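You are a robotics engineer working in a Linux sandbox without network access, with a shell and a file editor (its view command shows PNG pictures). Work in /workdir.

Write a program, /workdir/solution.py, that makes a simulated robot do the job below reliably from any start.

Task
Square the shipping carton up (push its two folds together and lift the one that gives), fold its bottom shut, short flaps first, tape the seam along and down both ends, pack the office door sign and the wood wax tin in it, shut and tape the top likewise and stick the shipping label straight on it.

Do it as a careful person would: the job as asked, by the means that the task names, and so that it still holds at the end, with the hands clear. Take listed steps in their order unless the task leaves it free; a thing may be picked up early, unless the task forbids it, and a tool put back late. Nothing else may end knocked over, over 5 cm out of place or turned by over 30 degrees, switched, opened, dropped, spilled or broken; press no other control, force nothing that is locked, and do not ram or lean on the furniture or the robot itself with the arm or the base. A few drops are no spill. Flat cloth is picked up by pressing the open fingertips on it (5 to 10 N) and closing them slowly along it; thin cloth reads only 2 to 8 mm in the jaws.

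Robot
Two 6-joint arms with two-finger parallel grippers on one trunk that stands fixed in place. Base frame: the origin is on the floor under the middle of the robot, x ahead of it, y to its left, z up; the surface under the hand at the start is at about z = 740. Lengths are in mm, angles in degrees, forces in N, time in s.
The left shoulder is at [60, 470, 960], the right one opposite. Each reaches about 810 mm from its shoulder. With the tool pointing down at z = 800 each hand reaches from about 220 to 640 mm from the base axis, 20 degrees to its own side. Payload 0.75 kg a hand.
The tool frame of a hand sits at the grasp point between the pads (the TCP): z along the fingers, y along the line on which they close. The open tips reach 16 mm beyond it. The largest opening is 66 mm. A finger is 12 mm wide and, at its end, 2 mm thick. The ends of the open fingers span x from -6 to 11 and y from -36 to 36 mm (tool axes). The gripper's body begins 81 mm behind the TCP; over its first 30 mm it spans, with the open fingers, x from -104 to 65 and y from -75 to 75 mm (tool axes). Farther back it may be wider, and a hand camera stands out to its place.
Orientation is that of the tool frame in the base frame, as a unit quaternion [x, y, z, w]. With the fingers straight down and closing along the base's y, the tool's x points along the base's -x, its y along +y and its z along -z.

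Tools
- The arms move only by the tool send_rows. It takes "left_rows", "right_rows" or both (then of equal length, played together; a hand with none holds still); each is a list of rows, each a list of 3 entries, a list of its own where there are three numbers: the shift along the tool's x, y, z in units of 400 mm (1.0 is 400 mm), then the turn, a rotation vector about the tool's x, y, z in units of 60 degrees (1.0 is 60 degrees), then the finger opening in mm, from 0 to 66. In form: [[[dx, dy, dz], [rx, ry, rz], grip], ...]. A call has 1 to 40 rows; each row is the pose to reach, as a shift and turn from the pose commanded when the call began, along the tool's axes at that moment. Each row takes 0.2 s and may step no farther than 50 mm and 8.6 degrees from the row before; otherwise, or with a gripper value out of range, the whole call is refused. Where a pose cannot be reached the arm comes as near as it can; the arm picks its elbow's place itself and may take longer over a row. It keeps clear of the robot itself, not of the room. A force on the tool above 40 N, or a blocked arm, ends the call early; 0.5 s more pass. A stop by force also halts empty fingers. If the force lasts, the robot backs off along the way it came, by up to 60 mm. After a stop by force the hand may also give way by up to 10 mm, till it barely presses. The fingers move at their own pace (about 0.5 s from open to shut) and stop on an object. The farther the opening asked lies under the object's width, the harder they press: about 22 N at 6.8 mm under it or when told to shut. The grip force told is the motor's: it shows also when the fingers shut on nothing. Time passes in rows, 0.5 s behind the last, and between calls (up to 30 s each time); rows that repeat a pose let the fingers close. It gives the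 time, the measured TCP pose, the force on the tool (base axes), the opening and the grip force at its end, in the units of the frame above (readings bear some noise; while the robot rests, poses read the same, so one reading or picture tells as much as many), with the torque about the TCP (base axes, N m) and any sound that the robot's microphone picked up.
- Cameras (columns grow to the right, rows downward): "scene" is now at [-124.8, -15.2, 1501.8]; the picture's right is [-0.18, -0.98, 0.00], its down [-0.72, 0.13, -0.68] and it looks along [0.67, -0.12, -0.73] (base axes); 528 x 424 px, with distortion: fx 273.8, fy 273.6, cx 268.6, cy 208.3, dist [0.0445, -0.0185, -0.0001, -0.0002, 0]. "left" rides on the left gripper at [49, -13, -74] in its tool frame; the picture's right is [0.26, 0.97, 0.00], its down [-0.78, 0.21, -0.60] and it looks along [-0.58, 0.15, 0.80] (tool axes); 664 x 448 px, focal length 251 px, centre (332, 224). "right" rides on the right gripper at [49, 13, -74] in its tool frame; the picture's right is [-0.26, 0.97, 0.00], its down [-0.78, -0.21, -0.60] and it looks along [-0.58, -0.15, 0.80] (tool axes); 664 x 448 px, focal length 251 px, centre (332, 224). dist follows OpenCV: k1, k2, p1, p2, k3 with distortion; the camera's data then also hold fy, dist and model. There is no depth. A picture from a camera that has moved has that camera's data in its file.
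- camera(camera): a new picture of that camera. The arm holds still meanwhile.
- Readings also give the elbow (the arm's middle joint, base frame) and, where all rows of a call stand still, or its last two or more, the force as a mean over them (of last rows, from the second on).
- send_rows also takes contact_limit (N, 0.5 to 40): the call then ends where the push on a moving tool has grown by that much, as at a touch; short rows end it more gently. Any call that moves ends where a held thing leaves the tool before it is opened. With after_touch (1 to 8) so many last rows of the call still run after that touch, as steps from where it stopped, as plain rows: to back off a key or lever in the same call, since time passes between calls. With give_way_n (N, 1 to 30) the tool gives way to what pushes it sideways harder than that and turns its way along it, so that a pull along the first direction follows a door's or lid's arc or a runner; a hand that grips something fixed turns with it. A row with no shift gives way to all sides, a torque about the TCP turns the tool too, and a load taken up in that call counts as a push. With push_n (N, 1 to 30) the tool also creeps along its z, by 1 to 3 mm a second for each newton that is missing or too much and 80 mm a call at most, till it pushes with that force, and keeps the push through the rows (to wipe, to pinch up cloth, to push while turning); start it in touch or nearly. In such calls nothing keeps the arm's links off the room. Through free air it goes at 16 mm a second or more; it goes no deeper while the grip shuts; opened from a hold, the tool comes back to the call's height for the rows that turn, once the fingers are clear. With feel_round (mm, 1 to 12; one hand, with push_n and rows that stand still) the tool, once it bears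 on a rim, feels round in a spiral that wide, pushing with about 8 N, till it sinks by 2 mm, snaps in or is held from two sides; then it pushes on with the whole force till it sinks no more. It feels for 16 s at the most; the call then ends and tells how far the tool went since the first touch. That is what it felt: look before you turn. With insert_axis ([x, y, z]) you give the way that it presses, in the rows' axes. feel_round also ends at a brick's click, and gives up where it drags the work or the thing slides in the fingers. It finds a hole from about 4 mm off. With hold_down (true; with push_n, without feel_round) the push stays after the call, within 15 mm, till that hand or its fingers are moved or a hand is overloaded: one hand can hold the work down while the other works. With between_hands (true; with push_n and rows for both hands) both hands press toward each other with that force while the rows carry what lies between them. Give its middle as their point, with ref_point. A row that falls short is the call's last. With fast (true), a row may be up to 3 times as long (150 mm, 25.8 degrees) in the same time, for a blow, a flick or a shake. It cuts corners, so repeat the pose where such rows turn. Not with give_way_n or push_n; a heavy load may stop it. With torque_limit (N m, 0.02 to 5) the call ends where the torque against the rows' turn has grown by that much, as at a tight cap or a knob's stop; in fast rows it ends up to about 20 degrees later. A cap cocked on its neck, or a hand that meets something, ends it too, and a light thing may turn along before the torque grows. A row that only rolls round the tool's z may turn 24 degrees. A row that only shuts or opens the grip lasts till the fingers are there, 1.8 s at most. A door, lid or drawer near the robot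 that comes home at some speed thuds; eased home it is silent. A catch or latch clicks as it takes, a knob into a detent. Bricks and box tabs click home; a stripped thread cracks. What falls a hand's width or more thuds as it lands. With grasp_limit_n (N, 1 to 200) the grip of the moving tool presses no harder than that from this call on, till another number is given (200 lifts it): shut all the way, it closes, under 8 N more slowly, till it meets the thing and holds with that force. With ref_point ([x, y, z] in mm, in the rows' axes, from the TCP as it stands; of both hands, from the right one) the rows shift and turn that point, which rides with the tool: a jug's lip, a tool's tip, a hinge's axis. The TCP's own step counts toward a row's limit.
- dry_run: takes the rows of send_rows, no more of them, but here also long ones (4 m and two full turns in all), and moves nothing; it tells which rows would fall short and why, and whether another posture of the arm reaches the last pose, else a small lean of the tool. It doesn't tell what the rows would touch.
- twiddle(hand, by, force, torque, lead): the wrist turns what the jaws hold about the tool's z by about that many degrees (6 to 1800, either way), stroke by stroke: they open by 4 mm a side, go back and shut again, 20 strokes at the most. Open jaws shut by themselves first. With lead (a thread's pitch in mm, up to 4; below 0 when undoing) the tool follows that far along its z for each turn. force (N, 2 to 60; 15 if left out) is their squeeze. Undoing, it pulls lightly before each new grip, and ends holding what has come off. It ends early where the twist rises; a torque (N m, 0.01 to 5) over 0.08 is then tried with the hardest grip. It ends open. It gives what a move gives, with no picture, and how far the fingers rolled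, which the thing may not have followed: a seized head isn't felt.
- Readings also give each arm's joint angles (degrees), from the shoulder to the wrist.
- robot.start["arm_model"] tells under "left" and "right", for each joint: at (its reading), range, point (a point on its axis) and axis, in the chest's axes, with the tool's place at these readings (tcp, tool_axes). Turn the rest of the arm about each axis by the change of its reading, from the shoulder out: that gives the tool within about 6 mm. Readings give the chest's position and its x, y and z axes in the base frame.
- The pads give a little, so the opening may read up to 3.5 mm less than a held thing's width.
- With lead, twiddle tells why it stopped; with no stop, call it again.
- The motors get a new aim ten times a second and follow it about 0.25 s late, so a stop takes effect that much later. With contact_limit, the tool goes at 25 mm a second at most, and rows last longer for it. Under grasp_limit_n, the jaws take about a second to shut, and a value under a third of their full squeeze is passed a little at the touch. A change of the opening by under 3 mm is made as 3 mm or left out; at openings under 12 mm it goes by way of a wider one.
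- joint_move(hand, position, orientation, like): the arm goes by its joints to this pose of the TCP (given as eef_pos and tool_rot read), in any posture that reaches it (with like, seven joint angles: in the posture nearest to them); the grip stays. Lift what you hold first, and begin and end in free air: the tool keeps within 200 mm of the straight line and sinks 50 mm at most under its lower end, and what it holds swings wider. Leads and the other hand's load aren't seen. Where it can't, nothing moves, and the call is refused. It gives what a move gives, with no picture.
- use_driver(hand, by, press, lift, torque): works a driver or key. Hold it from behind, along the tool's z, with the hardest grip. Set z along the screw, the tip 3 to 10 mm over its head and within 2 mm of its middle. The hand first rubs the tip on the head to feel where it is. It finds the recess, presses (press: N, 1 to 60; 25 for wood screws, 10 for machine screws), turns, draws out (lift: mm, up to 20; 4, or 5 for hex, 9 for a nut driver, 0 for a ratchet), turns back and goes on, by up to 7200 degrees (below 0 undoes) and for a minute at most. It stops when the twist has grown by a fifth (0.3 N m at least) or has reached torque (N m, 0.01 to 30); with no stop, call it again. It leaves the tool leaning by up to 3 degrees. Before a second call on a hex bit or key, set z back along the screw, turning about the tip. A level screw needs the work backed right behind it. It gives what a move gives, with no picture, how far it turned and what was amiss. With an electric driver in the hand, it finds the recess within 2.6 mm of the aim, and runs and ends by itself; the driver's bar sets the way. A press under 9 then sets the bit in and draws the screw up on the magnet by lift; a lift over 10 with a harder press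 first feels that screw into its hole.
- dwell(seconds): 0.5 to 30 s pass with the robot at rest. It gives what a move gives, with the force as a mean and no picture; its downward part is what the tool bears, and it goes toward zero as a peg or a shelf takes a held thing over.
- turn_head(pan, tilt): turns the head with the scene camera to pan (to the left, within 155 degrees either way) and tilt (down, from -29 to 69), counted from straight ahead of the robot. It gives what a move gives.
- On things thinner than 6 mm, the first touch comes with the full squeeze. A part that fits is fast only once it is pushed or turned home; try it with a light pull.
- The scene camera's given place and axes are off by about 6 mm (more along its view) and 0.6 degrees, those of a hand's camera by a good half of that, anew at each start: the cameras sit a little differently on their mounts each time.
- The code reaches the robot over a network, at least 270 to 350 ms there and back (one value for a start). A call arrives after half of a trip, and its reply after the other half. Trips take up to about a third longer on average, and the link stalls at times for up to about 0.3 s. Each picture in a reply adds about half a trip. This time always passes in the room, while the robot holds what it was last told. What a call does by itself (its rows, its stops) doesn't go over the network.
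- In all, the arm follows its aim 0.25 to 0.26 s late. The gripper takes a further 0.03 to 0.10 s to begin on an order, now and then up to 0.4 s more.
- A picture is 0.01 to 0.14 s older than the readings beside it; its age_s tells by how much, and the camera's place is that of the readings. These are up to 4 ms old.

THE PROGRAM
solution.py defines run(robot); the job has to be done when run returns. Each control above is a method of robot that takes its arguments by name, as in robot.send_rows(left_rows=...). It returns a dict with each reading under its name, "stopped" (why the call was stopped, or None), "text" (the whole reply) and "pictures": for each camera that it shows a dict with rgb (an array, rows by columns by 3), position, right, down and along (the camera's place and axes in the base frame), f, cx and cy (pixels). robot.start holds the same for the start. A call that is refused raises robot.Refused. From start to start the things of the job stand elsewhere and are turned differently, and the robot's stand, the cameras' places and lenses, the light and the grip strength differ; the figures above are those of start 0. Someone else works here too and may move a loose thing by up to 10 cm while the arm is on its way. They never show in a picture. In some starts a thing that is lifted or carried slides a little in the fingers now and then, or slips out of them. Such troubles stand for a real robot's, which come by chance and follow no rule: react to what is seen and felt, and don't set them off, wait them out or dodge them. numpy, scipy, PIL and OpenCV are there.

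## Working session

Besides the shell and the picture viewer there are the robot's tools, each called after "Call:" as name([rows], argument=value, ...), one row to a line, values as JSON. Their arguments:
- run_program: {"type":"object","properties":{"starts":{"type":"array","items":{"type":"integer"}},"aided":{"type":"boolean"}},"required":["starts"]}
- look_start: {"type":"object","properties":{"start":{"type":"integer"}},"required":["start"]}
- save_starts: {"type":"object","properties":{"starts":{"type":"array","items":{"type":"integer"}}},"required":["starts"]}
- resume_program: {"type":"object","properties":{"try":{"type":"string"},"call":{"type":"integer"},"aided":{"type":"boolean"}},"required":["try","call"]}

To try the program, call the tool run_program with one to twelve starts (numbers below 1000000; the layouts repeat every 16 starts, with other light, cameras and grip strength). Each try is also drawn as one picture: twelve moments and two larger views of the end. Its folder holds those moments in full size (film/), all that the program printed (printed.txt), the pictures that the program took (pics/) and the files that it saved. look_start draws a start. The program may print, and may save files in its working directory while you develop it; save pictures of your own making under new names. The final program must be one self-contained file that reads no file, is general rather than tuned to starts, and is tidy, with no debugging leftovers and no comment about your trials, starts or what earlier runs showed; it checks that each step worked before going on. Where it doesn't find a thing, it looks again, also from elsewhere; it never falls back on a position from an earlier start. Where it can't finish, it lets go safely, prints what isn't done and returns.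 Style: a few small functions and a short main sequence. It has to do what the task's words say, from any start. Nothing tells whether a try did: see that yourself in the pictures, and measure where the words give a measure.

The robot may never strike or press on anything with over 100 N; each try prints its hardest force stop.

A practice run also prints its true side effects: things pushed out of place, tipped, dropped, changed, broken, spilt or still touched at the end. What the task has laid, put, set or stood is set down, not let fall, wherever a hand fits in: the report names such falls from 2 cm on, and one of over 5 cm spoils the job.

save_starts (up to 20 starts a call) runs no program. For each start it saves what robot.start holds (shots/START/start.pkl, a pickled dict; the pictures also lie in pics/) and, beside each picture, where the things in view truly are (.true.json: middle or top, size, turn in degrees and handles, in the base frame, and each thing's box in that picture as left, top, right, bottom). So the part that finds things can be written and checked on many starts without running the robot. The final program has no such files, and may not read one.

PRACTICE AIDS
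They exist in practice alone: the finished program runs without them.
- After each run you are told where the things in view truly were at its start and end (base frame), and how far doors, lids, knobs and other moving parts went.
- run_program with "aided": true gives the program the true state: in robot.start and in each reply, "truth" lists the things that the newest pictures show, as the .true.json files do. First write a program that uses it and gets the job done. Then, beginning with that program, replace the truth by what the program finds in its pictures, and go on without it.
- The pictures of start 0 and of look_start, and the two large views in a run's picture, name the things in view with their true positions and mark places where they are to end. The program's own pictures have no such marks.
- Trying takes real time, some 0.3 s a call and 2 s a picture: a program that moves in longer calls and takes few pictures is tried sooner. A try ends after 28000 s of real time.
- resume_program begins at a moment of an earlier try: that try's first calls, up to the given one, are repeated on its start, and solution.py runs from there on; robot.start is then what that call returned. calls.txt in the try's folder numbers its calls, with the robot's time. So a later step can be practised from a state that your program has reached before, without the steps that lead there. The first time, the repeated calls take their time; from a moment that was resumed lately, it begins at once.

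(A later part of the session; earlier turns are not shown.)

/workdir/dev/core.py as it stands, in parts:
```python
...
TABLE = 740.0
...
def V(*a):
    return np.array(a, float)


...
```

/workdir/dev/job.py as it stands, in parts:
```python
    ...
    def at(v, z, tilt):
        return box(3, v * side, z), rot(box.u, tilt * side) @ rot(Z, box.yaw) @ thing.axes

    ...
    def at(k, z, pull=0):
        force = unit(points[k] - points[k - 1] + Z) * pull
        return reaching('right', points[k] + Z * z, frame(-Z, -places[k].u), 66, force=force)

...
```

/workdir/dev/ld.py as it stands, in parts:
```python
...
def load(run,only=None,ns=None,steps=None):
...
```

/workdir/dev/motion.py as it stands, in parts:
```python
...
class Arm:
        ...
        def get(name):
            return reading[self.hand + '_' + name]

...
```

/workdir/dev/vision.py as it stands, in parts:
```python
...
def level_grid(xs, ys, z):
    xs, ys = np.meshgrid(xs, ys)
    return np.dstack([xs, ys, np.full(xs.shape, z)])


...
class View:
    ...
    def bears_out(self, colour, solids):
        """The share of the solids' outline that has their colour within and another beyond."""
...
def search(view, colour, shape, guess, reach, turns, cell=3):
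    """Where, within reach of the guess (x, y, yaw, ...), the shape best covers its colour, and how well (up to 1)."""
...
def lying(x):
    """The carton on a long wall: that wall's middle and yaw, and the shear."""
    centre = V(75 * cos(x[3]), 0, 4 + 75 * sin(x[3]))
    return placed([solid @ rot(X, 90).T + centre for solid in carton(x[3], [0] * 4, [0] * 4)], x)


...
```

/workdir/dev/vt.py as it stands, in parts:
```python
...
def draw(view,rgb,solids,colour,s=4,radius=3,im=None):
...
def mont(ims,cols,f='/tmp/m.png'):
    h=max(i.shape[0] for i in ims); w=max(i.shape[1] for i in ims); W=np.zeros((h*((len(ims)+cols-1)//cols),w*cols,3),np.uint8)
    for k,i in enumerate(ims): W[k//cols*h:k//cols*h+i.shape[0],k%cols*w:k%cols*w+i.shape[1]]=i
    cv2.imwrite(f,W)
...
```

```bash
cd /workdir; cat dev/bench.py
```

```text
# ---------------------------------------------------------------- the bench

PLATE = 185.0
FEEDER = TABLE + 75
TOPS = {lying: TABLE, inverted: TABLE + 181, upright: TABLE + 107}
LYING = [(lying, (shear,)) for shear in (2, 20, 40, 60, 80)]
ERECT = [(inverted, (shear, 0, 0, 0, 0)) for shear in (70, 90, 110)]
SKEW, OPEN, SPREAD, HALF = (65, 0, 0, 0, 0), (90, 0, 0, 0, 0), (90, -10, 0, -10, 0), (90, -8, 90, -8, 0)
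FOLDED, AJAR, SHUT = (90, -8, 90, -8, 90), (90, 50, 90, 50, 90), (90, 90, 90, 90, 90)


def grasp_axes(place):
    return frame(-Z * cos(14) + place.u * sin(14), place.v)


def grasp_ease(place):
    return ease('left', [(place(0, 0, 21), grasp_axes(place))])


class Thing:
    """A loose thing: its looks and bounds, the hand for it, its width in the jaws, and the part of the table to search."""

    def __init__(self, name, colour, shape, bounds, hand, width, region, turns):
        self.name, self.colour, self.shape, self.bounds = name, colour, shape, bounds
        self.hand, self.width, self.region, self.turns = hand, width, V(*region), turns
        self.place = self.home = self.axes = self.style = None
        self.held = False

    def outline(self, place=None):
        return (place or self.place).outline(*self.bounds)

    def sight(self, view, guess, reach, turns, shape=None):
        """Its place, if the view shows it within reach of the guess."""
        shape = shape or self.shape
        match, x = search(view, self.colour, shape, guess, reach, turns if len(self.turns) > 1 else [0])
        radii = (4, 3, 2, 2) if view.name == 'scene' else (16, 8, 4, 3)
        x, count = view.fit(self.colour, shape, x, (15, 15, 8), radii)
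        return Pose(*x) if match > .45 and count > 10 else None

    def carried(self, place, z):
        """The hand's pose that holds it that far above a place."""
        return reaching(self.hand, place(0, 0, 21 + z), rot(Z, place.yaw) @ self.axes, ahead=0)[:2]

    def take(self, bot):
        bot.grip(**{self.hand: 0}, hold=3)
        self.held = abs(bot.arms[self.hand].width - self.width) < 5
        check(self.held, 'the %s was missed' % self.name)

    def still_held(self, bot):
        self.held = self.held and bot.arms[self.hand].width > self.width - 8
        return self.held

    def let_go(self, bot, opening):
        check(self.still_held(bot), 'the %s has slipped from the hand' % self.name)
        self.held = False
        bot.grip(**{self.hand: opening})


class Bench:
    """What is known of the table and the things on it."""

    def __init__(self, bot):
        self.bot = bot
        self.edge = self.site = self.taping_site = self.box = self.shape = self.state = self.view = self.grip = None
        self.sign = Thing('door sign', 'wood', sign_shape, (-75, 75, -23, 23), 'left', 45, (430, 150, 0), range(-90, 90, 6))
        self.tin = Thing('wax tin', 'lid', tin_shape, (-27, 27, -27, 27), 'left', 54, (430, 150, 0), [0])
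        self.gun = Thing('tape gun', 'gun', gun_shape, (-154, 154, -62, 62), 'right', 22, (480, -520, 10), range(-80, 81, 5))
        self.label = Thing('label', 'paper', label_shape(FEEDER), (-57, 86, -60, 60), 'left', 0, (570, 130, 0),
                           range(-60, 61, 5))
        self.things = self.sign, self.tin, self.gun, self.label

    def obstacles(self, *spared):
        return np.vstack([thing.outline() for thing in self.things if thing.place and thing not in spared])

    def glance(self, hand, target):
        """A picture of the target from the hand's camera, high above it."""
        away = bearing(heading(target - SHOULDER[hand]))
        R = frame(-Z * cos(20) + away * sin(20), np.cross(Z, away))
        self.bot.fly(**{hand: reaching(hand, target - away * 90 + Z * 270, R, 66)})
        return self.bot.view(hand)

    def find(self, thing, view=None):
        """Looks for a thing with the scene camera, and then with a hand's camera from several places."""
        if view is None:
            self.bot.rest()
            view = self.bot.view('scene')
        place = thing.sight(view, thing.region, 180 if thing is self.label else 290, thing.turns)
        for dx, dy in ((0, 0), (-100, 120), (100, 120), (-100, -120), (100, -120)):
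            if place is None:
                guess = thing.region + V(dx, dy, 0)
                place = thing.sight(self.glance(thing.hand, V(*guess[:2], TABLE)), guess, 140, thing.turns)
        check(place, 'the %s is not to be seen' % thing.name)
        thing.place = place
        return place

    def close_in(self, thing, hover):
        """Brings the hand to hover(place) over a thing, and follows the thing if it is not where it was."""
        for _ in range(5):
            before = thing.place
            self.bot.fly(**{thing.hand: hover(before)})
            place = thing.sight(self.bot.view(thing.hand), before.values, 120, range(-40, 41, 5))
            thing.place = place or self.find(thing)
            if place and place.near(before, 15, 8):
                return place
        raise Trouble('the %s does not stay in sight' % thing.name)

    def sight_carton(self, view, states, guess, reach, turns):
        """How well the view bears out the best of these states, and its shape and values."""
        def fitted(shape, state):
            x = search(view, 'card', shape, V(*guess, *state), reach, turns, 5)[1]
            x[2] = x[2] if shape is lying else wrap(x[2] + 60, 180) - 60
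            x = search(view, 'card', shape, x, 40, range(-10, 11, 5))[1]
            x = view.fit('card', shape, x, (15, 15, 6, 10, 15, 15, 15, 15)[:len(x)], (6, 4, 3, 2, 2))[0]
            return view.bears_out('card', shape(x)), shape, x

        return max((fitted(*state) for state in states), key=lambda option: option[0])

    def carton(self, *states, clear=True):
        """Finds the carton, in one of these states, with the hands out of the way. Gives the middle of its top."""
        if clear:
            self.bot.rest()
        view = self.view = self.bot.view('scene')
        looks = [(30, range(-10, 11, 5)), (130, range(-40, 41, 5))] + [(280, range(a, a + 45, 5)) for a in (-90, -45, 0, 45)]
        best = 0,
        for reach, turns in looks if clear else looks[:2]:
            if best[0] < .75:
                best = max(best, self.sight_carton(view, states, self.box.values, reach, turns), key=lambda option: option[0])
        share, shape, x = best
        check(share > (.55 if clear else .3), 'the carton is not as it should be')
        self.shape, self.state, self.box = shape, x[3:], Pose(*x[:3], TOPS[shape])
        return self.box

    def lies_folded(self, hand):
        """Whether the short flap on that side lay level when the carton was last seen.

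        The far one is then brighter than the gap before it. The near one is lit like the far one, not like its wall.
        """
        def light(us, z):
            points = np.array([self.box(u, v, z) for u in us for v in range(-20, 51, 10)])
            return np.log(np.median(self.view.at(self.view.light, points)) + 1)

        far, gap, near, wall = light((55, 70, 85), 0), light((15, 22), 0), light((-95, -80, -65), 0), light([-114], -25)
        return far - gap > .55 if hand == 'right' else abs(near - far) < abs(near - wall) + .05

    def lies_shut(self):
        """Whether the carton, as last seen, has an even top, with no dark gap or raised flap."""
        points = np.array([self.box(u, v) for u in range(5, 96, 15) for v in (-55, -35, -15, 15, 35, 55)])
        light = self.view.at(self.view.light, points) + 1
        return np.mean(abs(np.log(light / np.median(light))) < .3) > .88

    def taped(self):
        """The share of the seam, and of the end in view, that had tape on both sides when the carton was last seen."""
        line = [self.box(u) for u in range(-105, 106, 15)]
        for end in -1, 1:
            if self.box.local(self.view.eye)[0] * end > 300:
                line += [self.box(114 * end, 0, z) for z in (-10, -20, -30)]
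        warm = self.view.at(self.view.warm, np.array([[p + self.box.v * v for v in (-8, 8, -52, 52)] for p in line]))
        return np.mean(warm[:, :2].min(1) - warm[:, 2:].mean(1) > .1)

    def labelled(self):
        """The label's place, if it lay on the carton when that was last seen."""
        top = self.box.o[2]
        place = self.label.sight(self.view, self.box.values, 70, range(-30, 31, 5), label_shape(top))
        return place and place.at(top)

    def holds(self, thing):
        """Whether a look from above shows the thing in the open carton."""
        view = self.glance('left', self.box(0, 0, -90))
        floor = np.array([self.box(u, v, -78) for u in range(-90, 91, 4) for v in range(-56, 57, 4)])
        return view.at(view.colours[thing.colour][1], floor).mean() > thing.width * thing.bounds[1] / 50000

    def hover(self, **goals):
        """Flies to the carton, and makes sure that it is still where it was seen."""
        self.bot.fly(**goals)
        view, x = self.bot.view('scene'), np.r_[self.box.values, self.state]
        here, around = (search(view, 'card', self.shape, x, reach, turns)[0]
                        for reach, turns in ((6, [0]), (120, range(-30, 31, 6))))
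        check(here > around - .07, 'the carton has been moved')

    def free_spot(self, thing):
        """A bare place on the left of the table, clear of the work on the carton."""
        xs, ys = np.arange(150, 750, 4), np.arange(150, 600, 4)
        view = self.bot.view('scene')
        bare = view.at(view.table, level_grid(xs, ys, TABLE)) > .5
        room = cv2.distanceTransform(cv2.medianBlur(bare.astype(np.uint8), 3), cv2.DIST_L2, 3) * 4

        def clearance(spot):
            cells = ((thing.outline(spot)[:, :2] - 150) / 4).round().astype(int)
            return min(room[cells[:, 1], cells[:, 0]].min(), spot.gap(self.obstacles(thing), *thing.bounds), 36)

        def merit(spot):
            return clearance(spot) + min(grasp_ease(spot), 10) - abs(spot.o[1] - 330) / 10 - (spot.o[0] - self.edge) / 12

        spot = max((Pose(x, y, 0) for x in range(int(self.edge) + 50, 620, 10) for y in range(280, 430, 10)), key=merit)
        check(clearance(spot) > 12, 'there is no room for the %s' % thing.name)
        return spot


def calibrate(bot, bench):
    """Looks at the flat carton from many sides, to learn the errors of the arms and the cameras."""
    bot.call('turn_head', pan=0, tilt=54)
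    for hand in HANDS:
        bot.view(hand)
    bot.rest()
    views = [bot.view('scene')]
    match, flat = search(views[0], 'card', flat_carton, V(450, -120, -90), 280, range(-70, 71, 4))
    check(match > .6, 'the flat carton is not to be seen')
    for k in range(8):
        poses = {hand: survey_pose(hand, k, Pose(*flat)(75)) for hand in HANDS}
        poses = {hand: pose for hand, pose in poses.items() if pose}
        if poses:
            bot.fly(**poses)
        views += [bot.view(hand) for hand in poses]
    bot.rest()
    views.append(bot.view('scene'))
    errors, counts = solve_errors(views, flat)
    check(min(counts[0], counts[-1], np.percentile(counts, 20)) > 45, 'the views of the carton disagree')
    bot.correct(errors)
    bench.box = Pose(*flat)


def survey(bot, bench):
    """Finds the table's near edge and the things on it."""
    bot.rest()
    view, xs = bot.view('scene'), np.arange(150, 450, 2)
    share = view.at(view.table, level_grid(xs, np.arange(-400, 341, 20), TABLE)).mean(0)
    bench.edge = float(xs[gaussian_filter1d(share, 4, order=1).argmax()])
    far = max(bench.edge - 265, 0)
    bench.site, bench.taping_site = Pose(340 + far, -90, -35), Pose(340 + far, -130 - .6 * far, -41 - .11 * far)
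    for thing in bench.things:
        bench.find(thing, view)
```

```bash
cd /workdir; cat dev/p.sh; cat dev/show.py | head -50; sh dev/p.sh 081_start2 60 100 200
```

```text
# p.sh run_start from to: log lines between two call numbers
r=$(ls -d /workdir/runs/$1* | head -1); awk -v a=$2 -v b=$3 '/^#[0-9]/{n=substr($1,2)+0} n>=a&&n<=b' $r/log.txt | sed 's/  */ /g' | grep -v "${5:-pic }" | cut -c1-${4:-190}
import sys,glob,os,pickle,numpy as np
from PIL import Image, ImageDraw
sys.path.insert(0,'/workdir/dev'); from ov import proj
# show.py [run] [slice|n1,n2] [cols] [scale]
a=sys.argv[1:]
runs=sorted(glob.glob('/workdir/runs/*'))
run=runs[-1] if not a or a[0]=='-' else [r for r in runs if a[0] in os.path.basename(r)][-1]
ps=pickle.load(open(run+'/pics.pkl','rb'))
if len(a)>1 and a[1]!='-':
    ps=eval('ps[%s]'%a[1]) if ':' in a[1] else [p for p in ps if p[0] in [int(x) for x in a[1].split(',')]]
cols=int(a[2]) if len(a)>2 else 3; sc=float(a[3]) if len(a)>3 else 0.7
w,h=int(664*sc),int(448*sc)
W=Image.new('RGB',(w*cols,h*((len(ps)+cols-1)//cols)))
for k,(n,name,c,*_) in enumerate(ps):
    im=Image.open(run+'/p%03d_%s.png'%(n,name)).convert('RGB').point(lambda v:255*(v/255)**.8)
    if name=='scene':
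        u,v=proj(c,[[float(os.environ.get('CX',400)),float(os.environ.get('CY',-130)),float(os.environ.get('CZ',880))]])[0]; s=c['f']*float(os.environ.get('ZM',.45))
        im=im.crop((int(u-s),int(v-s*.675),int(u+s),int(v+s*.675)))
    elif c['down'][2]>0: im=im.rotate(180)
    im=im.resize((w,h),Image.LANCZOS)
    ImageDraw.Draw(im).text((3,3),'%d %s'%(n,name),fill=(255,255,0))
    W.paste(im,((k%cols)*w,(k//cols)*h))
W.save('/tmp/m.png'); print(run,len(ps))
#61 123s close_in L[333 210 927] e[-2 6 -7] F[-3 3 0] w66 C[355 -152 742] y-75 t0 lw=2
#62 127s close_in L[382 98 855] e[0 7 -10] F[-2 3 1] w66 C[355 -152 742] y-75 t0 lw=2
 SIGHT door sign left 0.84 [351 69 38] err [ 5.7 -1.4 -0.6]
#64 129s pick_up L[352 70 790] e[1 1 -5] F[0 0 2] w66 C[355 -152 742] y-75 t0 lw=2
#65 130s pick_up L[349 71 788] e[-2 2 -7] F[1 -3 0] w66 C[355 -152 742] y-75 t0 lw=2
#66 131s pick_up L[349 72 787] e[-2 3 -8] F[0 -2 -2] w66 C[355 -152 742] y-75 t0 lw=2
#67 132s pick_up L[349 71 792] e[-2 2 -3] F[0 -2 -2] w66 C[355 -152 742] y-75 t0 lw=2
#68 133s pick_up L[356 65 775] e[5 -4 14] F[1 0 0] w66 C[355 -152 742] y-75 t0 lw=2
#69 135s pick_up L[354 65 774] e[3 -4 13] F[0 0 6] w44 C[355 -152 742] y-75 t0 lw=2
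#70 137s pick_up L[348 71 815] e[-2 2 -6] F[0 0 -3] w44 C[355 -152 742] y-75 t0 lw=2
#71 141s make_room L[421 239 887] e[1 -8 6] F[4 -3 -2] w44 C[355 -152 742] y-75 t0 lw=2
#72 144s make_room L[451 323 889] e[-1 -7 8] F[0 -1 -2] w44 C[355 -152 742] y-75 t0
#73 146s set_down L[453 322 801] e[1 -8 16] F[1 -1 0] w44 C[355 -152 742] y-75 t0
#74 147s set_down L[452 331 791] e[0 1 6] F[0 0 0] w44 C[355 -152 742] y-75 t0
#75 148s set_down L[455 331 774] e[3 1 16] F[-6 2 18] w44 C[355 -152 742] y-75 t0
#76 151s set_down L[455 330 774] e[3 0 16] F[0 0 -1] w66 C[355 -152 742] y-75 t0
#77 153s set_down L[447 332 858] e[-5 2 -8] F[-1 1 -2] w66 C[355 -152 742] y-75 t0
#78 156s find L[241 428 1061] e[1 -2 -9] F[1 0 -3] w66 C[355 -152 742] y-75 t0
 SIGHT door sign scene 0.71 [457 334 2] err [8.9 2.2 1.2]
=== 3 open the carton #79 156s
 CARTON lying 0.97 [360 -154 -75 2] err [48 10 0] C[355 -152 742] y-75 t0
#81 161s drag R[374 -236 858] e[-6 -9 -8] F[-3 -3 0] w66 C[355 -152 742] y-75 t0 lw=2
#83 163s drag R[380 -230 788] e[0 -3 -3] F[1 0 1] w66 C[355 -152 742] y-75 t0 lw=2
#84 164s drag R[378 -227 788] e[-1 -1 -3] F[0 1 1] w66 C[355 -152 742] y-75 t0 lw=2
#85 166s drag R[378 -227 788] e[-2 0 -3] F[2 1 0] w66 C[355 -152 742] y-75 t0 lw=2
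#86 167s drag R[381 -225 775] e[1 1 3] F[1 0 1] w66 C[355 -152 742] y-75 t0 lw=2
#87 169s drag R[382 -225 769] e[2 1 -3] F[-2 -2 17] w66 C[355 -152 742] y-75 t0 lw=2
#88 173s drag R[324 -268 770] e[11 7 -2] F[3 -1 24] w66 C[318 -190 742] y-92 t0 lw=2
#89 174s drag R[308 -277 824] e[-6 -2 -22] F[-1 -2 -2] w66 C[314 -193 742] y-92 t0 lw=2
#91 179s carton R[227 -489 1064] e[-3 1 -6] F[0 -1 -1] w66 C[314 -193 742] y-92 t0
 CARTON lying 0.64 [318 -194 -93 2] err [49 -3 -1] C[314 -193 742] y-92 t0
 CARTON lying 0.64 [318 -194 -93 2] err [49 -3 -1] C[314 -193 742] y-92 t0
 CARTON lying 0.45 [333 -212 -181 51] err [64 -21 -89] C[314 -193 742] y-92 t0
 CARTON lying 0.64 [318 -194 -92 2] err [49 -3 0] C[314 -193 742] y-92 t0
 CARTON lying 0.64 [318 -194 -93 2] err [49 -3 -1] C[314 -193 742] y-92 t0
 CARTON lying 0.33 [145 -270 -2 39] err [-124 -79 -90] C[314 -193 742] y-92 t0
#93 191s square_up L[300 -50 833] e[1 8 -10] F[-2 4 0] w0 R[279 -480 841] e[-1 3 -3] F[0 1 2] w14 C[314 -193 742] y-92 t0 lw=2
#95 193s square_up L[300 -55 769] e[1 4 -5] F[1 -1 2] w0 R[281 -483 775] e[1 1 -2] F[2 0 1] w14 C[314 -193 742] y-92 t0 lw=2
#96 194s square_up L[300 -54 768] e[1 4 -5] F[0 3 1] w0 R[280 -483 775] e[-1 0 -2] F[3 -2 -1] w14 C[314 -193 742] y-92 t0 lw=2
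#97 196s square_up L[298 -59 771] e[-1 0 -2] F[-2 5 2] w0 R[280 -484 776] e[-1 0 -1] F[2 -1 -3] w14 C[314 -193 742] y-92 t0 lw=2
#98 199s square_up L[303 -75 753] e[5 1 -2] F[-3 9 6] w0 C[314 -194 742] y-92 t0 lw=2
#99 203s square_up R[282 -469 759] e[9 -21 -2] F[0 -18 5] w12 C[314 -193 743] y-92 t0 lw=2
#100 206s square_up R[281 -465 785] e[6 -20 -4] F[1 -18 -2] w12 C[315 -192 744] y-93 t1 lw=13
```

```bash
cd /workdir; sh dev/p.sh 081_start2 100 140 180; echo; sh dev/p.sh 081_start14 100 150 180 | grep -v square_up
```

```text
#100 206s square_up R[281 -465 785] e[6 -20 -4] F[1 -18 -2] w12 C[315 -192 744] y-93 t1 lw=13
#101 209s square_up R[283 -454 819] e[3 -13 -2] F[0 -11 0] w13 C[315 -192 744] y-93 t1 lw=26
#102 213s square_up L[304 -72 751] e[6 0 -6] F[1 3 4] w0 R[284 -378 892] e[-1 -5 -3] F[-1 -5 3] w14 C[314 -192 744] y-93 t1 lw=68
#103 216s square_up R[286 -320 904] e[-2 -5 -2] F[-1 -3 2] w14 C[314 -193 745] y-93 t2 lw=91
#104 218s square_up R[287 -315 903] e[-1 1 -3] F[-4 -2 12] w15 C[314 -193 745] y-93 t2 lw=93
#105 224s square_up L[304 119 975] e[-3 -9 -6] F[2 -3 -1] w0 C[314 -193 742] y-93 t0 lw=92
#106 230s square_up R[289 -224 864] e[-3 -4 -9] F[-1 0 3] w14 C[311 -199 742] y-93 t0 lw=132
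#107 234s square_up R[287 -322 903] e[-1 6 -3] F[-1 2 11] w15 C[313 -201 742] y-93 t0 lw=92
#108 236s square_up R[281 -350 926] e[-7 0 -15] F[0 0 -3] w24 C[305 -214 755] y-93 t6 lw=82
#109 238s square_up R[283 -351 987] e[-4 -1 -14] F[0 0 -4] w24 C[305 -229 742] y-92 t0 lw=74
#112 243s carton L[238 428 1065] e[-2 -2 -5] F[0 0 -1] w0 R[230 -489 1063] e[0 1 -7] F[-1 1 0] w24 C[305 -229 742] y-92 t0 lw=74
 CARTON lying 0.73 [310 -232 -92 74] err [50 -5 0] C[305 -229 742] y-92 t0 lw=74
 CARTON lying 0.73 [310 -232 -92 74] err [50 -5 0] C[305 -229 742] y-92 t0 lw=74
 CARTON lying 0.77 [339 -253 -182 83] err [79 -26 -90] C[305 -229 742] y-92 t0 lw=74
 ! right hand would fall short: row 9, 10, 11, 12, 13, 14, 15, 16, 17, 18, 19 (row 9: joint 5 at its end (1 is at the shoulder); short by 26.0 mm and 10.0 degrees; another posture 
 ! right hand would fall short: row 8, 9, 10, 11, 12, 13, 14, 15, 16, 17, 18 (row 8: joint 5 at its end (1 is at the shoulder); short by 33.0 mm and 7.0 degrees; another posture of
 ! right hand would fall short: row 9, 10, 11, 12, 13, 14, 15, 16, 17, 18, 19, 20 (row 9: joint 5 at its end (1 is at the shoulder); short by 26.0 mm and 10.0 degrees; another post
 ! right hand would fall short: row 8, 9, 10, 11, 12, 13, 14, 15 (row 8: joint 5 at its end (1 is at the shoulder); short by 33.0 mm and 7.0 degrees; another posture of the arm rea
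#118 252s stand_up R[272 -304 1032] e[-1 -3 -6] F[-3 -3 0] w60 C[305 -229 742] y-92 t0 lw=74
 ! right hand out of reach, approached as far as the arm can: row 12 (row 12: joint 5 at its end (1 is at the shoulder); short by 5.0 mm and 2.0 degrees)
#119 256s stand_up R[298 -194 1013] e[0 0 -1] F[-3 -5 -2] w60 STOP ut of reach C[305 -229 742] y-92 t0 lw=74
*** TROUBLE a pose is out of reach
#120 257s back_off L[239 431 1066] e[-1 1 -4] F[0 1 -1] w30 C[305 -229 742] y-92 t0 lw=74
#121 259s back_off L[226 432 1108] e[-3 2 -7] F[0 2 -3] w30 C[305 -229 742] y-92 t0 lw=74
#122 260s back_off R[298 -193 1013] e[0 1 -1] F[-2 -4 -1] w60 C[305 -229 742] y-92 t0 lw=74
 ! right hand out of reach, approached as far as the arm can: row 1 (row 1: joint 5 at its end (1 is at the shoulder); short by 8.0 mm and 0.0 degrees)
#123 261s back_off R[298 -193 1013] e[0 0 0] F[-1 -1 -1] w60 STOP ut of reach C[305 -229 742] y-92 t0 lw=74
#125 267s withdraw L[240 430 1068] e[0 0 -2] F[1 0 2] w30 R[254 -391 1046] e[0 2 -3] F[2 1 1] w60 C[305 -229 742] y-92 t0 lw=74
#126 270s withdraw L[239 430 1067] e[-1 0 -3] F[1 -2 2] w30 R[230 -490 1068] e[0 0 -2] F[0 1 2] w60 C[305 -229 742] y-92 t0 lw=74
 CARTON lying 0.77 [340 -253 -182 83] err [80 -26 -90] C[305 -229 742] y-92 t0 lw=74
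 ! right hand would fall short: row 9, 10, 11, 12, 13, 14, 15, 16, 17, 18, 19 (row 9: joint 5 at its end (1 is at the shoulder); short by 25.0 mm and 10.0 degrees; another posture 
 ! right hand would fall short: row 8, 9, 10, 11, 12, 13, 14, 15, 16, 17, 18 (row 8: joint 5 at its end (1 is at the shoulder); short by 32.0 mm and 7.0 degrees; another posture of
 ! right hand would fall short: row 9, 10, 11, 12, 13, 14, 15, 16, 17, 18, 19, 20 (row 9: joint 5 at its end (1 is at the shoulder); short by 25.0 mm and 10.0 degrees; another post
 ! right hand would fall short: row 8, 9, 10, 11, 12, 13, 14, 15 (row 8: joint 5 at its end (1 is at the shoulder); short by 32.0 mm and 7.0 degrees; another posture of the arm rea
#132 277s stand_up R[272 -304 1032] e[-2 -3 -6] F[-3 -2 -2] w60 C[305 -229 742] y-92 t0 lw=74
 ! right hand out of reach, approached as far as the arm can: row 12 (row 12: joint 5 at its end (1 is at the shoulder); short by 4.0 mm and 1.0 degrees)
#133 280s stand_up R[298 -192 1011] e[0 0 0] F[-3 -5 -1] w60 STOP ut of reach C[305 -229 742] y-92 t0 lw=74
*** TROUBLE a pose is out of reach
#134 282s back_off L[239 430 1067] e[-1 0 -3] F[1 -1 1] w30 C[305 -229 742] y-92 t0 lw=74
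#135 284s back_off L[227 431 1108] e[-2 0 -7] F[-1 2 -3] w30 C[305 -229 742] y-92 t0 lw=74
#136 285s back_off R[299 -192 1012] e[0 1 0] F[-2 -4 -1] w60 C[305 -229 742] y-92 t0 lw=74
 ! right hand out of reach, approached as far as the arm can: row 1 (row 1: joint 5 at its end (1 is at the shoulder); short by 9.0 mm and 0.0 degrees)
#137 286s back_off R[299 -192 1012] e[0 0 0] F[-1 -2 -1] w60 STOP ut of reach C[305 -229 742] y-92 t0 lw=74
#139 292s withdraw L[238 429 1068] e[-2 -1 -2] F[1 -2 1] w30 R[255 -391 1046] e[0 1 -3] F[2 1 1] w60 C[305 -229 742] y-92 t0 lw=74
#140 295s withdraw L[239 429 1069] e[-1 -1 -1] F[2 -1 1] w30 R[230 -490 1068] e[0 0 -2] F[1 1 3] w60 C[305 -229 742] y-92 t0 lw=74
*** FAILED
=== end 3 #140 295s

#115 246s carton L[239 430 1068] e[-1 0 -2] F[2 1 1] w0 R[227 -488 1063] e[-3 2 -7] F[0 1 -2] w24 C[308 -169 742] y-87 t0 fbf=1
 CARTON lying 0.70 [307 -165 -87 77] err [44 6 0] C[308 -169 742] y-87 t0 fbf=1
 CARTON lying 0.70 [307 -165 -87 77] err [44 6 0] C[308 -169 742] y-87 t0 fbf=1
 CARTON lying 0.75 [331 -179 -177 86] err [68 -8 -90] C[308 -169 742] y-87 t0 fbf=1
 CARTON lying 0.70 [306 -165 -87 77] err [43 6 0] C[308 -169 742] y-87 t0 fbf=1
 CARTON lying 0.70 [307 -165 -87 77] err [44 6 0] C[308 -169 742] y-87 t0 fbf=1
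 CARTON lying 0.55 [303 -180 4 82] err [40 -9 -89] C[308 -169 742] y-87 t0 fbf=1
 ! left hand would fall short: row 12, 13, 14, 15, 16, 17, 18, 19, 20, 21, 24, 25, 26, 27, 28, 29, 30, 31 (row 12: joint 4 at its end (1 is at the shoulder); short by 5.0 mm and 45
 ! left hand would fall short: row 12, 13, 14, 15, 16, 17, 18, 19, 20, 21, 22, 23, 24, 25 (row 12: joint 4 at its end (1 is at the shoulder); short by 5.0 mm and 45.0 degrees; anot
 ! left hand would fall short: row 12, 13, 14, 15, 16, 17, 18, 19, 20, 21, 22, 23, 24, 25, 26, 29, 30, 31 (row 12: joint 4 at its end (1 is at the shoulder); short by 5.0 mm and 45
 ! left hand would fall short: row 26, 27, 28 (row 26: joint 6 at its end (1 is at the shoulder); short by 9.0 mm and 8.0 degrees; another posture of the arm reaches the last pose)
#121 258s stand_up L[277 201 1024] e[-1 4 -8] F[-2 2 -1] w60 C[308 -169 742] y-87 t0 lw=76
#122 263s stand_up L[309 12 992] e[0 4 -9] F[-2 2 0] w60 C[308 -169 742] y-87 t0 fbf=1 ftf=1 lw=76
#123 264s stand_up L[310 4 990] e[0 5 -10] F[-1 3 0] w60 C[308 -169 742] y-87 t0 fbf=1 ftf=1 lw=76
#125 266s stand_up L[315 -15 912] e[3 4 -6] F[0 0 1] w60 C[308 -169 742] y-87 t0 fbf=1 ftf=1 lw=76
#126 267s stand_up L[309 -18 912] e[-2 1 -6] F[-1 1 -1] w60 C[308 -169 742] y-87 t0 fbf=1 ftf=1 lw=76
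#127 268s stand_up L[310 -19 914] e[-2 0 -4] F[-2 1 0] w60 C[308 -169 742] y-87 t0 fbf=1 ftf=1 lw=76
#128 270s stand_up L[313 -63 897] e[-1 1 0] F[-1 4 1] w60 C[308 -169 742] y-87 t0 fbf=1 ftf=1 lw=76
#129 271s stand_up L[313 -63 895] e[-2 1 -10] F[1 0 -2] w0 C[308 -169 742] y-87 t0 fbf=1 ftf=1 lw=76
*** TROUBLE the flap was missed
#130 273s back_off L[313 -63 896] e[-1 1 -9] F[0 0 -1] w30 C[308 -169 742] y-87 t0 fbf=1 ftf=1 lw=76
 ! left hand out of reach, approached as far as the arm can: row 11 (row 11: joint 6 at its end (1 is at the shoulder); short by 9.0 mm and 0.0 degrees)
#131 276s back_off L[308 -41 1008] e[-1 -6 12] F[0 0 -3] w30 STOP ut of reach C[308 -169 742] y-87 t0 fbf=1 ftf=1 lw=76
#132 277s back_off R[229 -489 1067] e[-1 1 -3] F[1 2 1] w30 C[308 -169 742] y-87 t0 fbf=1 ftf=1 lw=76
#133 279s back_off R[217 -488 1109] e[-1 1 -6] F[0 1 -2] w30 C[308 -169 742] y-87 t0 fbf=1 ftf=1 lw=76
#135 285s withdraw L[278 164 1029] e[0 -2 -8] F[2 -2 1] w30 R[230 -490 1068] e[0 0 -2] F[0 -1 2] w30 C[308 -169 742] y-87 t0 fbf=1 lw=76
#136 292s withdraw L[242 419 1067] e[0 -2 -2] F[1 -2 1] w30 R[229 -490 1067] e[-1 0 -3] F[1 -1 1] w30 C[308 -169 742] y-87 t0
#137 293s withdraw L[240 428 1068] e[0 -2 -2] F[1 -2 1] w30 R[229 -489 1068] e[-1 1 -2] F[1 -1 1] w30 C[308 -169 742] y-87 t0
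 CARTON lying 0.77 [330 -179 -177 87] err [67 -8 -90] C[308 -169 742] y-87 t0
 ! left hand would fall short: row 12, 13, 14, 15, 16, 17, 18, 19, 20, 21, 24, 25, 26, 27, 28, 29, 30, 31 (row 12: joint 4 at its end (1 is at the shoulder); short by 5.0 mm and 44
 ! left hand would fall short: row 12, 13, 14, 15, 16, 17, 18, 19, 20, 21, 22, 23, 24, 25 (row 12: joint 4 at its end (1 is at the shoulder); short by 5.0 mm and 44.0 degrees; anot
 ! left hand would fall short: row 12, 13, 14, 15, 16, 17, 18, 19, 20, 21, 22, 23, 24, 25, 26, 27, 28, 29, 30 (row 12: joint 4 at its end (1 is at the shoulder); short by 5.0 mm an
 ! left hand would fall short: row 26, 27, 28 (row 26: joint 6 at its end (1 is at the shoulder); short by 9.0 mm and 8.0 degrees; another posture of the arm reaches the last pose)
#143 301s stand_up L[276 200 1025] e[-2 4 -7] F[-2 2 -1] w60 C[308 -169 742] y-87 t0 lw=76
#144 306s stand_up L[309 13 991] e[1 5 -11] F[-2 2 0] w60 C[308 -169 742] y-87 t0 fbf=1 ftf=1 lw=76
#145 307s stand_up L[309 4 990] e[-1 5 -11] F[-2 3 0] w60 C[308 -169 742] y-87 t0 fbf=1 ftf=1 lw=76
#147 309s stand_up L[312 -17 911] e[1 2 -7] F[-1 2 1] w60 C[308 -169 742] y-87 t0 fbf=1 ftf=1 lw=76
#148 310s stand_up L[310 -16 908] e[-1 3 -10] F[0 0 -1] w60 C[308 -169 742] y-87 t0 fbf=1 ftf=1 lw=76
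#149 311s stand_up L[310 -18 912] e[-1 1 -6] F[1 1 -2] w60 C[308 -169 742] y-87 t0 fbf=1 ftf=1 lw=76
#150 313s stand_up L[313 -63 900] e[0 1 4] F[-1 4 1] w60 C[308 -169 742] y-87 t0 fbf=1 ftf=1 lw=76
```

```bash
cd /workdir; cat dev/ld.py; sed -n 1,175p dev/vision.py
```

```text
import sys,glob,json,pickle,os,time; sys.path.insert(0,'/workdir/dev')
exec(''.join(open('/workdir/dev/'+p).read() for p in open('/workdir/dev/parts.txt').read().split()))
exec('def draw'+open('/workdir/dev/vt.py').read().split('def draw')[1])
np.set_printoptions(precision=1,suppress=True,linewidth=170)
def load(run,only=None,ns=None,steps=None):
    run=sorted(glob.glob('/workdir/runs/'+run))[-1] if '/' not in run else run
    out=[]
    for n,name,c,arms,truth,x in pickle.load(open(run+'/pics.pkl','rb')):
        if only and name not in only or ns and n not in ns or steps and x['step'] not in steps: continue
        c=dict(c); c['rgb']=cv2.imread(run+'/p%03d_%s.png'%(n,name))[:,:,::-1]
        v=View(c,name,arms[name]['q'] if name in HANDS else None,x['errors'][name],x['gains']); v.rgb=c['rgb']; v.n=n; v.arms=arms; v.th={t['name']:t for t in truth or []}; v.x=x; v.run=run
        b=x['bench']['box']; v.box=b and Pose(*b); out.append(v)
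    return out


# ---------------------------------------------------------------- vision

def level_grid(xs, ys, z):
    xs, ys = np.meshgrid(xs, ys)
    return np.dstack([xs, ys, np.full(xs.shape, z)])


TABLE_TINT = V(.865, .985, 1.15)
TABLE_TOP = level_grid(np.arange(330, 650, 5), np.arange(-500, 340, 5), TABLE).reshape(-1, 3)


class View:
    """A picture with the place and axes of its camera, and its colours."""

    def __init__(self, picture, name, q, error, gains=None):
        self.name, self.q = name, q
        self.given = V(*picture['position']), np.column_stack([picture[way] for way in ('right', 'down', 'along')])
        self.eye, self.axes = true_camera(self, error)
        self.focal, self.centre = V(picture['f'], picture.get('fy', picture['f'])), V(picture['cx'], picture['cy'])
        self.dist = picture.get('dist', np.zeros(5))
        rgb = cv2.GaussianBlur(picture['rgb'].astype(np.float32), (0, 0), .6)
        self.gains = self.white_balance(rgb) if gains is None else gains
        r, g, b = (rgb * self.gains).astype(np.float32).transpose(2, 0, 1)
        warm, red, light = (r - b) / (r + b + 20), (r - g) / (r + g + 20), (r + g + b) / 3
        rosy, table = (r - 2 * g + b) / (r + g + 30), (warm < -.05) & (light > 35)
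        bare = self.at(light, TABLE_TOP)[self.at(table, TABLE_TOP) > .9]
        usual = np.median(bare) if len(bare) > 50 else 120
        white = (light > min(1.35 * usual, 225)) & (abs(warm) < .09)
        self.warm, self.light, self.table = warm, light, table
        self.colours = {
            'card': (r - b, (warm > .07) & (red < .2), table),
            'wood': (r - b, (warm > .12) & (red > .15) & (red < .33), table),
            'gun': (r - b, (warm > .2) & (red > .17), warm < .15),
            'red': (rosy * 200, rosy > .19, rosy < .19),
            'lid': (g - b, (warm > .01) & (red < .085) & (light > .9 * usual), warm < .01),
            'paper': (light, white, ~white),
        }

    def white_balance(self, rgb):
        """The gains that give the bluest part of the table top its known tint."""
        seen = np.column_stack([self.at(rgb[..., k], TABLE_TOP) for k in range(3)])
        seen = seen[(seen.sum(1) > 150) & (seen.max(1) < 245)]
        if len(seen) < 100:
            return np.ones(3)
        warm = seen[:, 0] / seen[:, 2]
        tint = np.median(seen[warm < np.percentile(warm, 45)], 0)
        return np.clip(TABLE_TINT * tint.mean() / tint, .85, 1.15)

    def sees(self, points):
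        return (points - self.eye) @ self.axes

    def pixels(self, seen):
        xy = seen[..., :2] / np.maximum(seen[..., 2:], 1)
        r2 = np.minimum((xy ** 2).sum(-1, keepdims=True), 2.5)
        return self.centre + self.focal * xy * (1 + r2 * (self.dist[0] + r2 * (self.dist[1] + r2 * self.dist[4])))

    def sample(self, image, pixels):
        return map_coordinates(image.astype(np.float32), [pixels[..., 1], pixels[..., 0]], order=1)

    def at(self, image, points):
        return self.sample(image, self.pixels(self.sees(points)))

    def fit(self, colour, shape, guess, spread, radii):
        x, (count,) = refine([self], colour, lambda x: [[self.sees(solid) for solid in shape(x)]], guess, spread, radii)
        return x, count

    def bears_out(self, colour, solids):
        """The share of the solids' outline that has their colour within and another beyond."""
        contrast, inside, _ = self.colours[colour]
        seen = [self.sees(solid) for solid in solids]
        weights, normals = self.outline(seen)
        within, beyond = (self.pixels(weights @ np.vstack(seen)) + normals * k for k in (-2, 2))
        falls = self.sample(contrast / (self.light + 20), within) / 2 > self.sample(contrast / (self.light + 20), beyond)
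        return self.sample(inside, within) @ falls / (len(falls) + 1)

    def outline(self, solids):
        """Points on the outline of convex solids (camera axes), as weights of their corners, and the outward ways."""
        flat = [self.focal * s[:, :2] / np.maximum(s[:, 2:], 1) for s in solids]
        starts = np.cumsum([0] + [len(s) for s in solids])
        hulls, samples, normals = [], [], []
        for s, xy, start in zip(solids, flat, starts):
            if s[:, 2].min() < 8:
                continue
            ring = cv2.convexHull(xy.astype(np.float32), returnPoints=False).ravel()
            sides = xy[np.roll(ring, -1)] - xy[ring]
            lengths = np.hypot(*sides.T)
            out = sides[:, ::-1] * V(1, -1) / np.maximum(lengths, 1e-6)[:, None]
            hulls.append((out, (out * xy[ring]).sum(1)))
            for i, j, length, n in zip(ring, np.roll(ring, -1), lengths, out):
                count = min(int(length / 2.5 + .7), 20)
                samples += [(start + i, start + j, (k + .5) / count) for k in range(count)]
                normals += [n] * count
        weights, normals = np.zeros((len(samples), starts[-1])), np.reshape(normals, (-1, 2))
        for row, (i, j, t) in zip(weights, samples):
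            row[[i, j]] = 1 - t, t
        seen = weights @ np.vstack(solids)
        free = np.ones(len(seen), bool)
        for step in (.03, 3):
            probe = self.focal * seen[:, :2] / seen[:, 2:] + normals * step
            for out, limit in hulls:
                free &= (probe @ out.T - limit).max(1) > 0
        return weights[free], normals[free]

    def edges(self, solids, colour, radius):
        """The outline's points for which the picture shows an edge nearby, their outward ways and the edges' pixels."""
        contrast, inside, outside = self.colours[colour]
        weights, normals = self.outline(solids)
        steps = np.arange(-radius - 3, radius + 3.1, .5)
        line = self.pixels(weights @ np.vstack(solids))[:, None] + normals[:, None] * steps[:, None]
        fall = -gaussian_filter1d(self.sample(contrast, line), 1.2, order=1)
        fits = (self.sample(inside, line[:, 2:-10]) > .5) & (self.sample(outside, line[:, 11:-1]) > .5)
        peak = (fall[:, 6:-6] >= fall[:, 5:-7]) & (fall[:, 6:-6] > fall[:, 7:-5])
        score = fall[:, 6:-6] * fits * peak / (1 + (steps[6:-6] / radius) ** 2)
        found = np.flatnonzero(score.max(1, initial=0) > 1)
        k = score[found].argmax(1) + 6
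        before, top, after = (fall[found, k + i] for i in (-1, 0, 1))
        shift = (before - after) / (before - 2 * top + after) / 4
        return weights[found], normals[found], line[found, k] + normals[found] * shift[:, None]


def refine(views, colour, seen, guess, spread, radii):
    """Fits the values x, known to lie about spread from the guess, so that the outlines seen(x) meet the edges.

    seen(x) gives the solids in each view's camera axes. Also returns the number of edge points met in each view.
    """
    x, spread = V(*guess), V(*spread)
    for radius in radii:
        marks = [view.edges(solids, colour, radius) for view, solids in zip(views, seen(x))]

        def offsets(x):
            return [((view.pixels(weights @ np.vstack(solids)) - pixels) * normals).sum(1)
                    for view, solids, (weights, normals, pixels) in zip(views, seen(x), marks)]

        error = np.concatenate(offsets(x))
        slopes = np.column_stack([np.concatenate(offsets(x + nudge / 100)) - error for nudge in np.diag(spread)]) * 100
        step = np.zeros(len(x))
        for scale in np.geomspace(radius, max(radius / 6, .5), 8):
            trusted = slopes.T / (1 + ((error + slopes @ step) / scale) ** 2) / max(scale, 1.5) ** 2
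            step = -np.linalg.solve(trusted @ slopes + np.eye(len(x)), trusted @ error + (x - guess) / spread)
        x = x + step * spread
    return x, [int((abs(e) < 1).sum()) for e in offsets(x)]


def search(view, colour, shape, guess, reach, turns, cell=3):
    """Where, within reach of the guess (x, y, yaw, ...), the shape best covers its colour, and how well (up to 1)."""
    _, inside, outside = view.colours[colour]
    corners = np.vstack(shape(guess))
    z = corners[:, 2].mean()

    def shadow(points):
        return (view.eye + (points - view.eye) * (z - view.eye[2]) / (points[:, 2:] - view.eye[2]))[:, :2] - guess[:2]

    size, far = int(np.hypot(*shadow(corners).T).max() / cell * 1.1) + 6, int(reach / cell)
    grid = np.arange(-size - far, size + far + 1) * cell
    score = view.at(inside * 1. - outside, level_grid(guess[0] + grid, guess[1] + grid, z))
    best = -1, guess
    for turn in turns:
        x = V(*guess[:2], guess[2] + turn, *guess[3:])
        mask = np.zeros((2 * size + 1,) * 2, np.float32)
        for solid in shape(x):
            cv2.fillConvexPoly(mask, cv2.convexHull((shadow(solid) / cell + size).round().astype(np.int32)), 1)
        stencil = 2 * mask - cv2.dilate(mask, np.ones((9, 9)))
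        _, match, _, place = cv2.minMaxLoc(cv2.matchTemplate(score, stencil / abs(stencil).sum(), cv2.TM_CCORR))
        x[:2] += (V(*place) - far) * cell
        best = max(best, (match, x), key=lambda option: option[0])
    return best


# ---------------------------------------------------------------- shapes

def block(origin, *spans):
    """The corners of a block, given as (axis, from, to) three times."""
    (a, *da), (b, *db), (c, *dc) = spans
```

```bash
cd /workdir; sed -n 175,245p dev/vision.py; grep -n "def draw" -A14 dev/vt.py; cat > dev/a.py <<'E'
from ld import *
from PIL import Image
ims=[]
for run,ns in (('081_start2',[80,92,113]),('081_start14',[116])):
    for v in load(run,['scene']):
        pass
    vs=[v for v in load(run,['scene']) if v.x['step']==3]
    print([v.n for v in vs])
E
cd dev; python3 a.py
```

```text
    (a, *da), (b, *db), (c, *dc) = spans
    return np.array([origin + a * i + b * j + c * k for i in da for j in db for k in dc])


def drum(centre, radius, *heights):
    ring = np.array([bearing(a) for a in range(0, 360, 15)]) * radius * 1.005
    return np.vstack([centre + ring + Z * z for z in heights])


def carton(shear, upper, lower):
    """Walls and flaps about the carton's middle: x along its length, z along its tube.

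    The flaps' angles count inward, in the order: at -y, +x, +y, -x.
    """
    long, short = X * 110, bearing(shear) * 75
    folds = [-long - short, long - short, long + short, short - long]
    solids = []
    for k in range(4):
        middle, half = (folds[k] + folds[k - 3]) / 2, (110, 75)[k % 2]
        along = (folds[k - 3] - middle) / half
        out = V(along[1], -along[0], 0)
        solids.append(block(middle, (along, -half, half), (out, 0, 4), (Z, -50.5, 50.5)))
        for up, angle in ((Z, upper[k]), (-Z, lower[k])):
            way, face = up * cos(angle) - out * sin(angle), out * cos(angle) + up * sin(angle)
            solids.append(block(middle + out * 2 + up * (50.5, 46.8)[k % 2], (along, 3 - half, half - 3), (way, 0, 76), (face, -2, 2)))
    return solids


def placed(solids, x, z=TABLE):
    return [solid @ rot(Z, x[2]).T + V(x[0], x[1], z) for solid in solids]


def lying(x):
    """The carton on a long wall: that wall's middle and yaw, and the shear."""
    centre = V(75 * cos(x[3]), 0, 4 + 75 * sin(x[3]))
    return placed([solid @ rot(X, 90).T + centre for solid in carton(x[3], [0] * 4, [0] * 4)], x)


def flat_carton(x):
    return lying(V(*x[:3], 2))


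def inverted(x):
    """The carton standing on its open flaps: middle, yaw, shear and the upper flaps' angles."""
    return placed(carton(x[3], x[4:8], [0] * 4), x, TABLE + 126.5)


def upright(x):
    """The carton on its shut bottom: middle, yaw, shear and the top flaps' angles."""
    return placed(carton(x[3], x[4:8], [90] * 4), x, TABLE + 52.5)


def sign_shape(x):
    return placed([block(0, (X, -75, 75), (Y, -22.5, 22.5), (Z, 0, 24))], x)


def tin_shape(x):
    return placed([drum(0, 24, 26)], x)


def bevelled(x0, x1, y0, y1, z0, z1):
    return np.vstack([block(0, (X, x0, x1), (Y, y0 + k, y1 - k), (Z, z0 + 3 - k, z1 - 3 + k)) for k in (0, 3)])


GUN_BODY = [drum(V(38, 8, 0), 54, -24, 25), bevelled(-151, -22, -28, -6.5, -15, 16)]
GUN_RED = [drum(V(41, 9, 0), 38.7, 21), bevelled(-152, -22, -28, -8.6, -14, 13)]


def gun_shape(x):
    return placed(GUN_BODY, x, TABLE + 29)

4:def draw(view,rgb,solids,colour,s=4,radius=3,im=None):
5-    S=[view.sees(q) for q in solids]; w,n=view.outline(S); P=view.pixels(w@np.vstack(S)); e=view.edges(S,colour,radius)[2]
6-    if not len(P): return np.zeros((10,10,3),np.uint8)
7-    a=np.clip(P.min(0)-10,0,V(*rgb.shape[1::-1])-20).astype(int); b=np.clip(P.max(0)+10,a+10,rgb.shape[1::-1]).astype(int)
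8-    s=s/max(b-a) if s>20 else s
9-    im=cv2.resize(np.ascontiguousarray(rgb[a[1]:b[1],a[0]:b[0],::-1]),None,fx=s,fy=s,interpolation=cv2.INTER_CUBIC)
10-    for pts,col in((P,(0,255,0)),(e,(255,0,255))):
11-        for p in pts: cv2.circle(im,tuple(((p-a+.5)*s-.5).round().astype(int).tolist()),1 if col[0]==0 else 0,col,-1)
12-    return im
13-def mont(ims,cols,f='/tmp/m.png'):
14-    h=max(i.shape[0] for i in ims); w=max(i.shape[1] for i in ims); W=np.zeros((h*((len(ims)+cols-1)//cols),w*cols,3),np.uint8)
15-    for k,i in enumerate(ims): W[k//cols*h:k//cols*h+i.shape[0],k%cols*w:k%cols*w+i.shape[1]]=i
16-    cv2.imwrite(f,W)
17-def truths(d):
18-    th={}
[80, 82, 92, 94, 113, 127]
[83, 85, 95, 97, 116, 124, 138, 146]
```

```bash
cd /workdir/dev; cat > a.py <<'E'
from ld import *
ims=[]
for run,n,xs in (('081_start2',92,[(318,-194,-93,2)]),('081_start2',113,[(310,-232,-92,74),(339,-253,-182,83)]),('081_start14',116,[(307,-165,-87,77),(331,-179,-177,86)])):
    v=load(run,['scene'],[n])[0]
    for x in xs:
        ims.append(draw(v,v.rgb,lying(V(*x)),'card',420))
        print(v.bears_out('card',lying(V(*x))), search(v,'card',lying,V(*x),3,[0])[0])
    m=(v.colours['card'][1][...,None]*V(255,255,255)).astype(np.uint8)
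    if len(xs)==1: ims.append(draw(v,m,lying(V(*x)),'card',420))
mont(ims,3)
E
python3 a.py
```

```text
0.63492066 0.8141210675239563
0.7305113 0.8545442223548889
0.7676511 0.8454656600952148
0.7052294 0.8568714261054993
0.769201 0.8481003046035767
```

View /tmp/m.png

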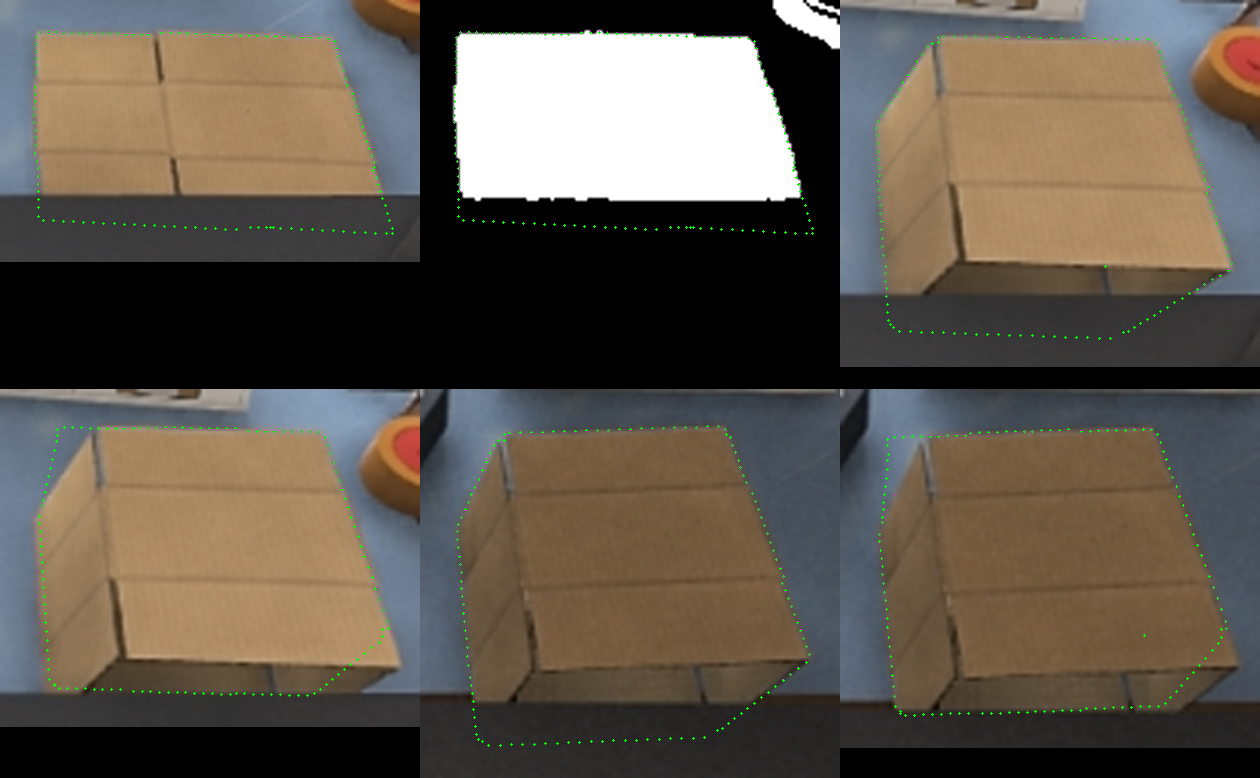

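```bash
cd /workdir/dev; cat > a.py <<'E'
from ld import *
for s in (1,2,3,5,6,7,13,14):
    v=[v for v in load('081_start%d'%s,['scene'],steps=[1])][0]
    xs=np.arange(150,340,4)
    L=np.median(v.at(v.light,level_grid(xs,np.arange(-250,50,20),TABLE)),0)
    print(s,v.eye,v.x['bench'].get('edge'),' '.join('%d'%l for l in L[10:32]))
print(xs[10:32])
E
python3 a.py; grep -n PLATE *.py | grep -v "^[cegmt][0-9]" | head
```

```text
1 [-136.9   -0.6 1492.9] None 59 59 59 58 57 57 56 49 42 56 94 115 116 114 112 109 105 101 97 93 91 96
2 [-134.6    0.3 1495. ] None 60 59 59 59 59 58 58 58 61 79 106 122 123 124 127 128 128 127 130 130 130 129
3 [-126.7   -2.  1488.8] None 51 52 51 50 50 51 51 48 43 40 39 39 38 38 37 36 36 36 35 38 39 42
5 [-136.1   -2.9 1498.6] None 47 47 46 46 46 44 38 30 28 28 28 27 27 27 27 27 26 31 44 49 54 78
6 [-136.2    2.1 1496.1] None 63 63 63 63 64 63 59 45 37 33 33 33 33 34 33 33 32 32 31 31 30 31
7 [-131.1   -0.4 1491.7] None 52 52 51 51 51 51 50 49 48 44 51 80 100 102 100 96 90 86 81 76 92 105
13 [-129.5   -6.5 1493.2] None 63 63 62 61 60 60 60 60 58 55 55 55 55 55 55 55 55 55 55 55 55 55
14 [-132.    -0.1 1494.4] None 43 43 42 42 42 42 41 40 38 46 76 97 102 103 103 103 103 102 103 102 103 103
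[190 194 198 202 206 210 214 218 222 226 230 234 238 242 246 250 254 258 262 266 270 274]
bench.py:5:PLATE = 185.0
job.py:86:               flat.gap(things, 260, 410, -100, 0), min(flat(-215, -127)[0], flat(260, -127)[0]) - PLATE + 15,
```

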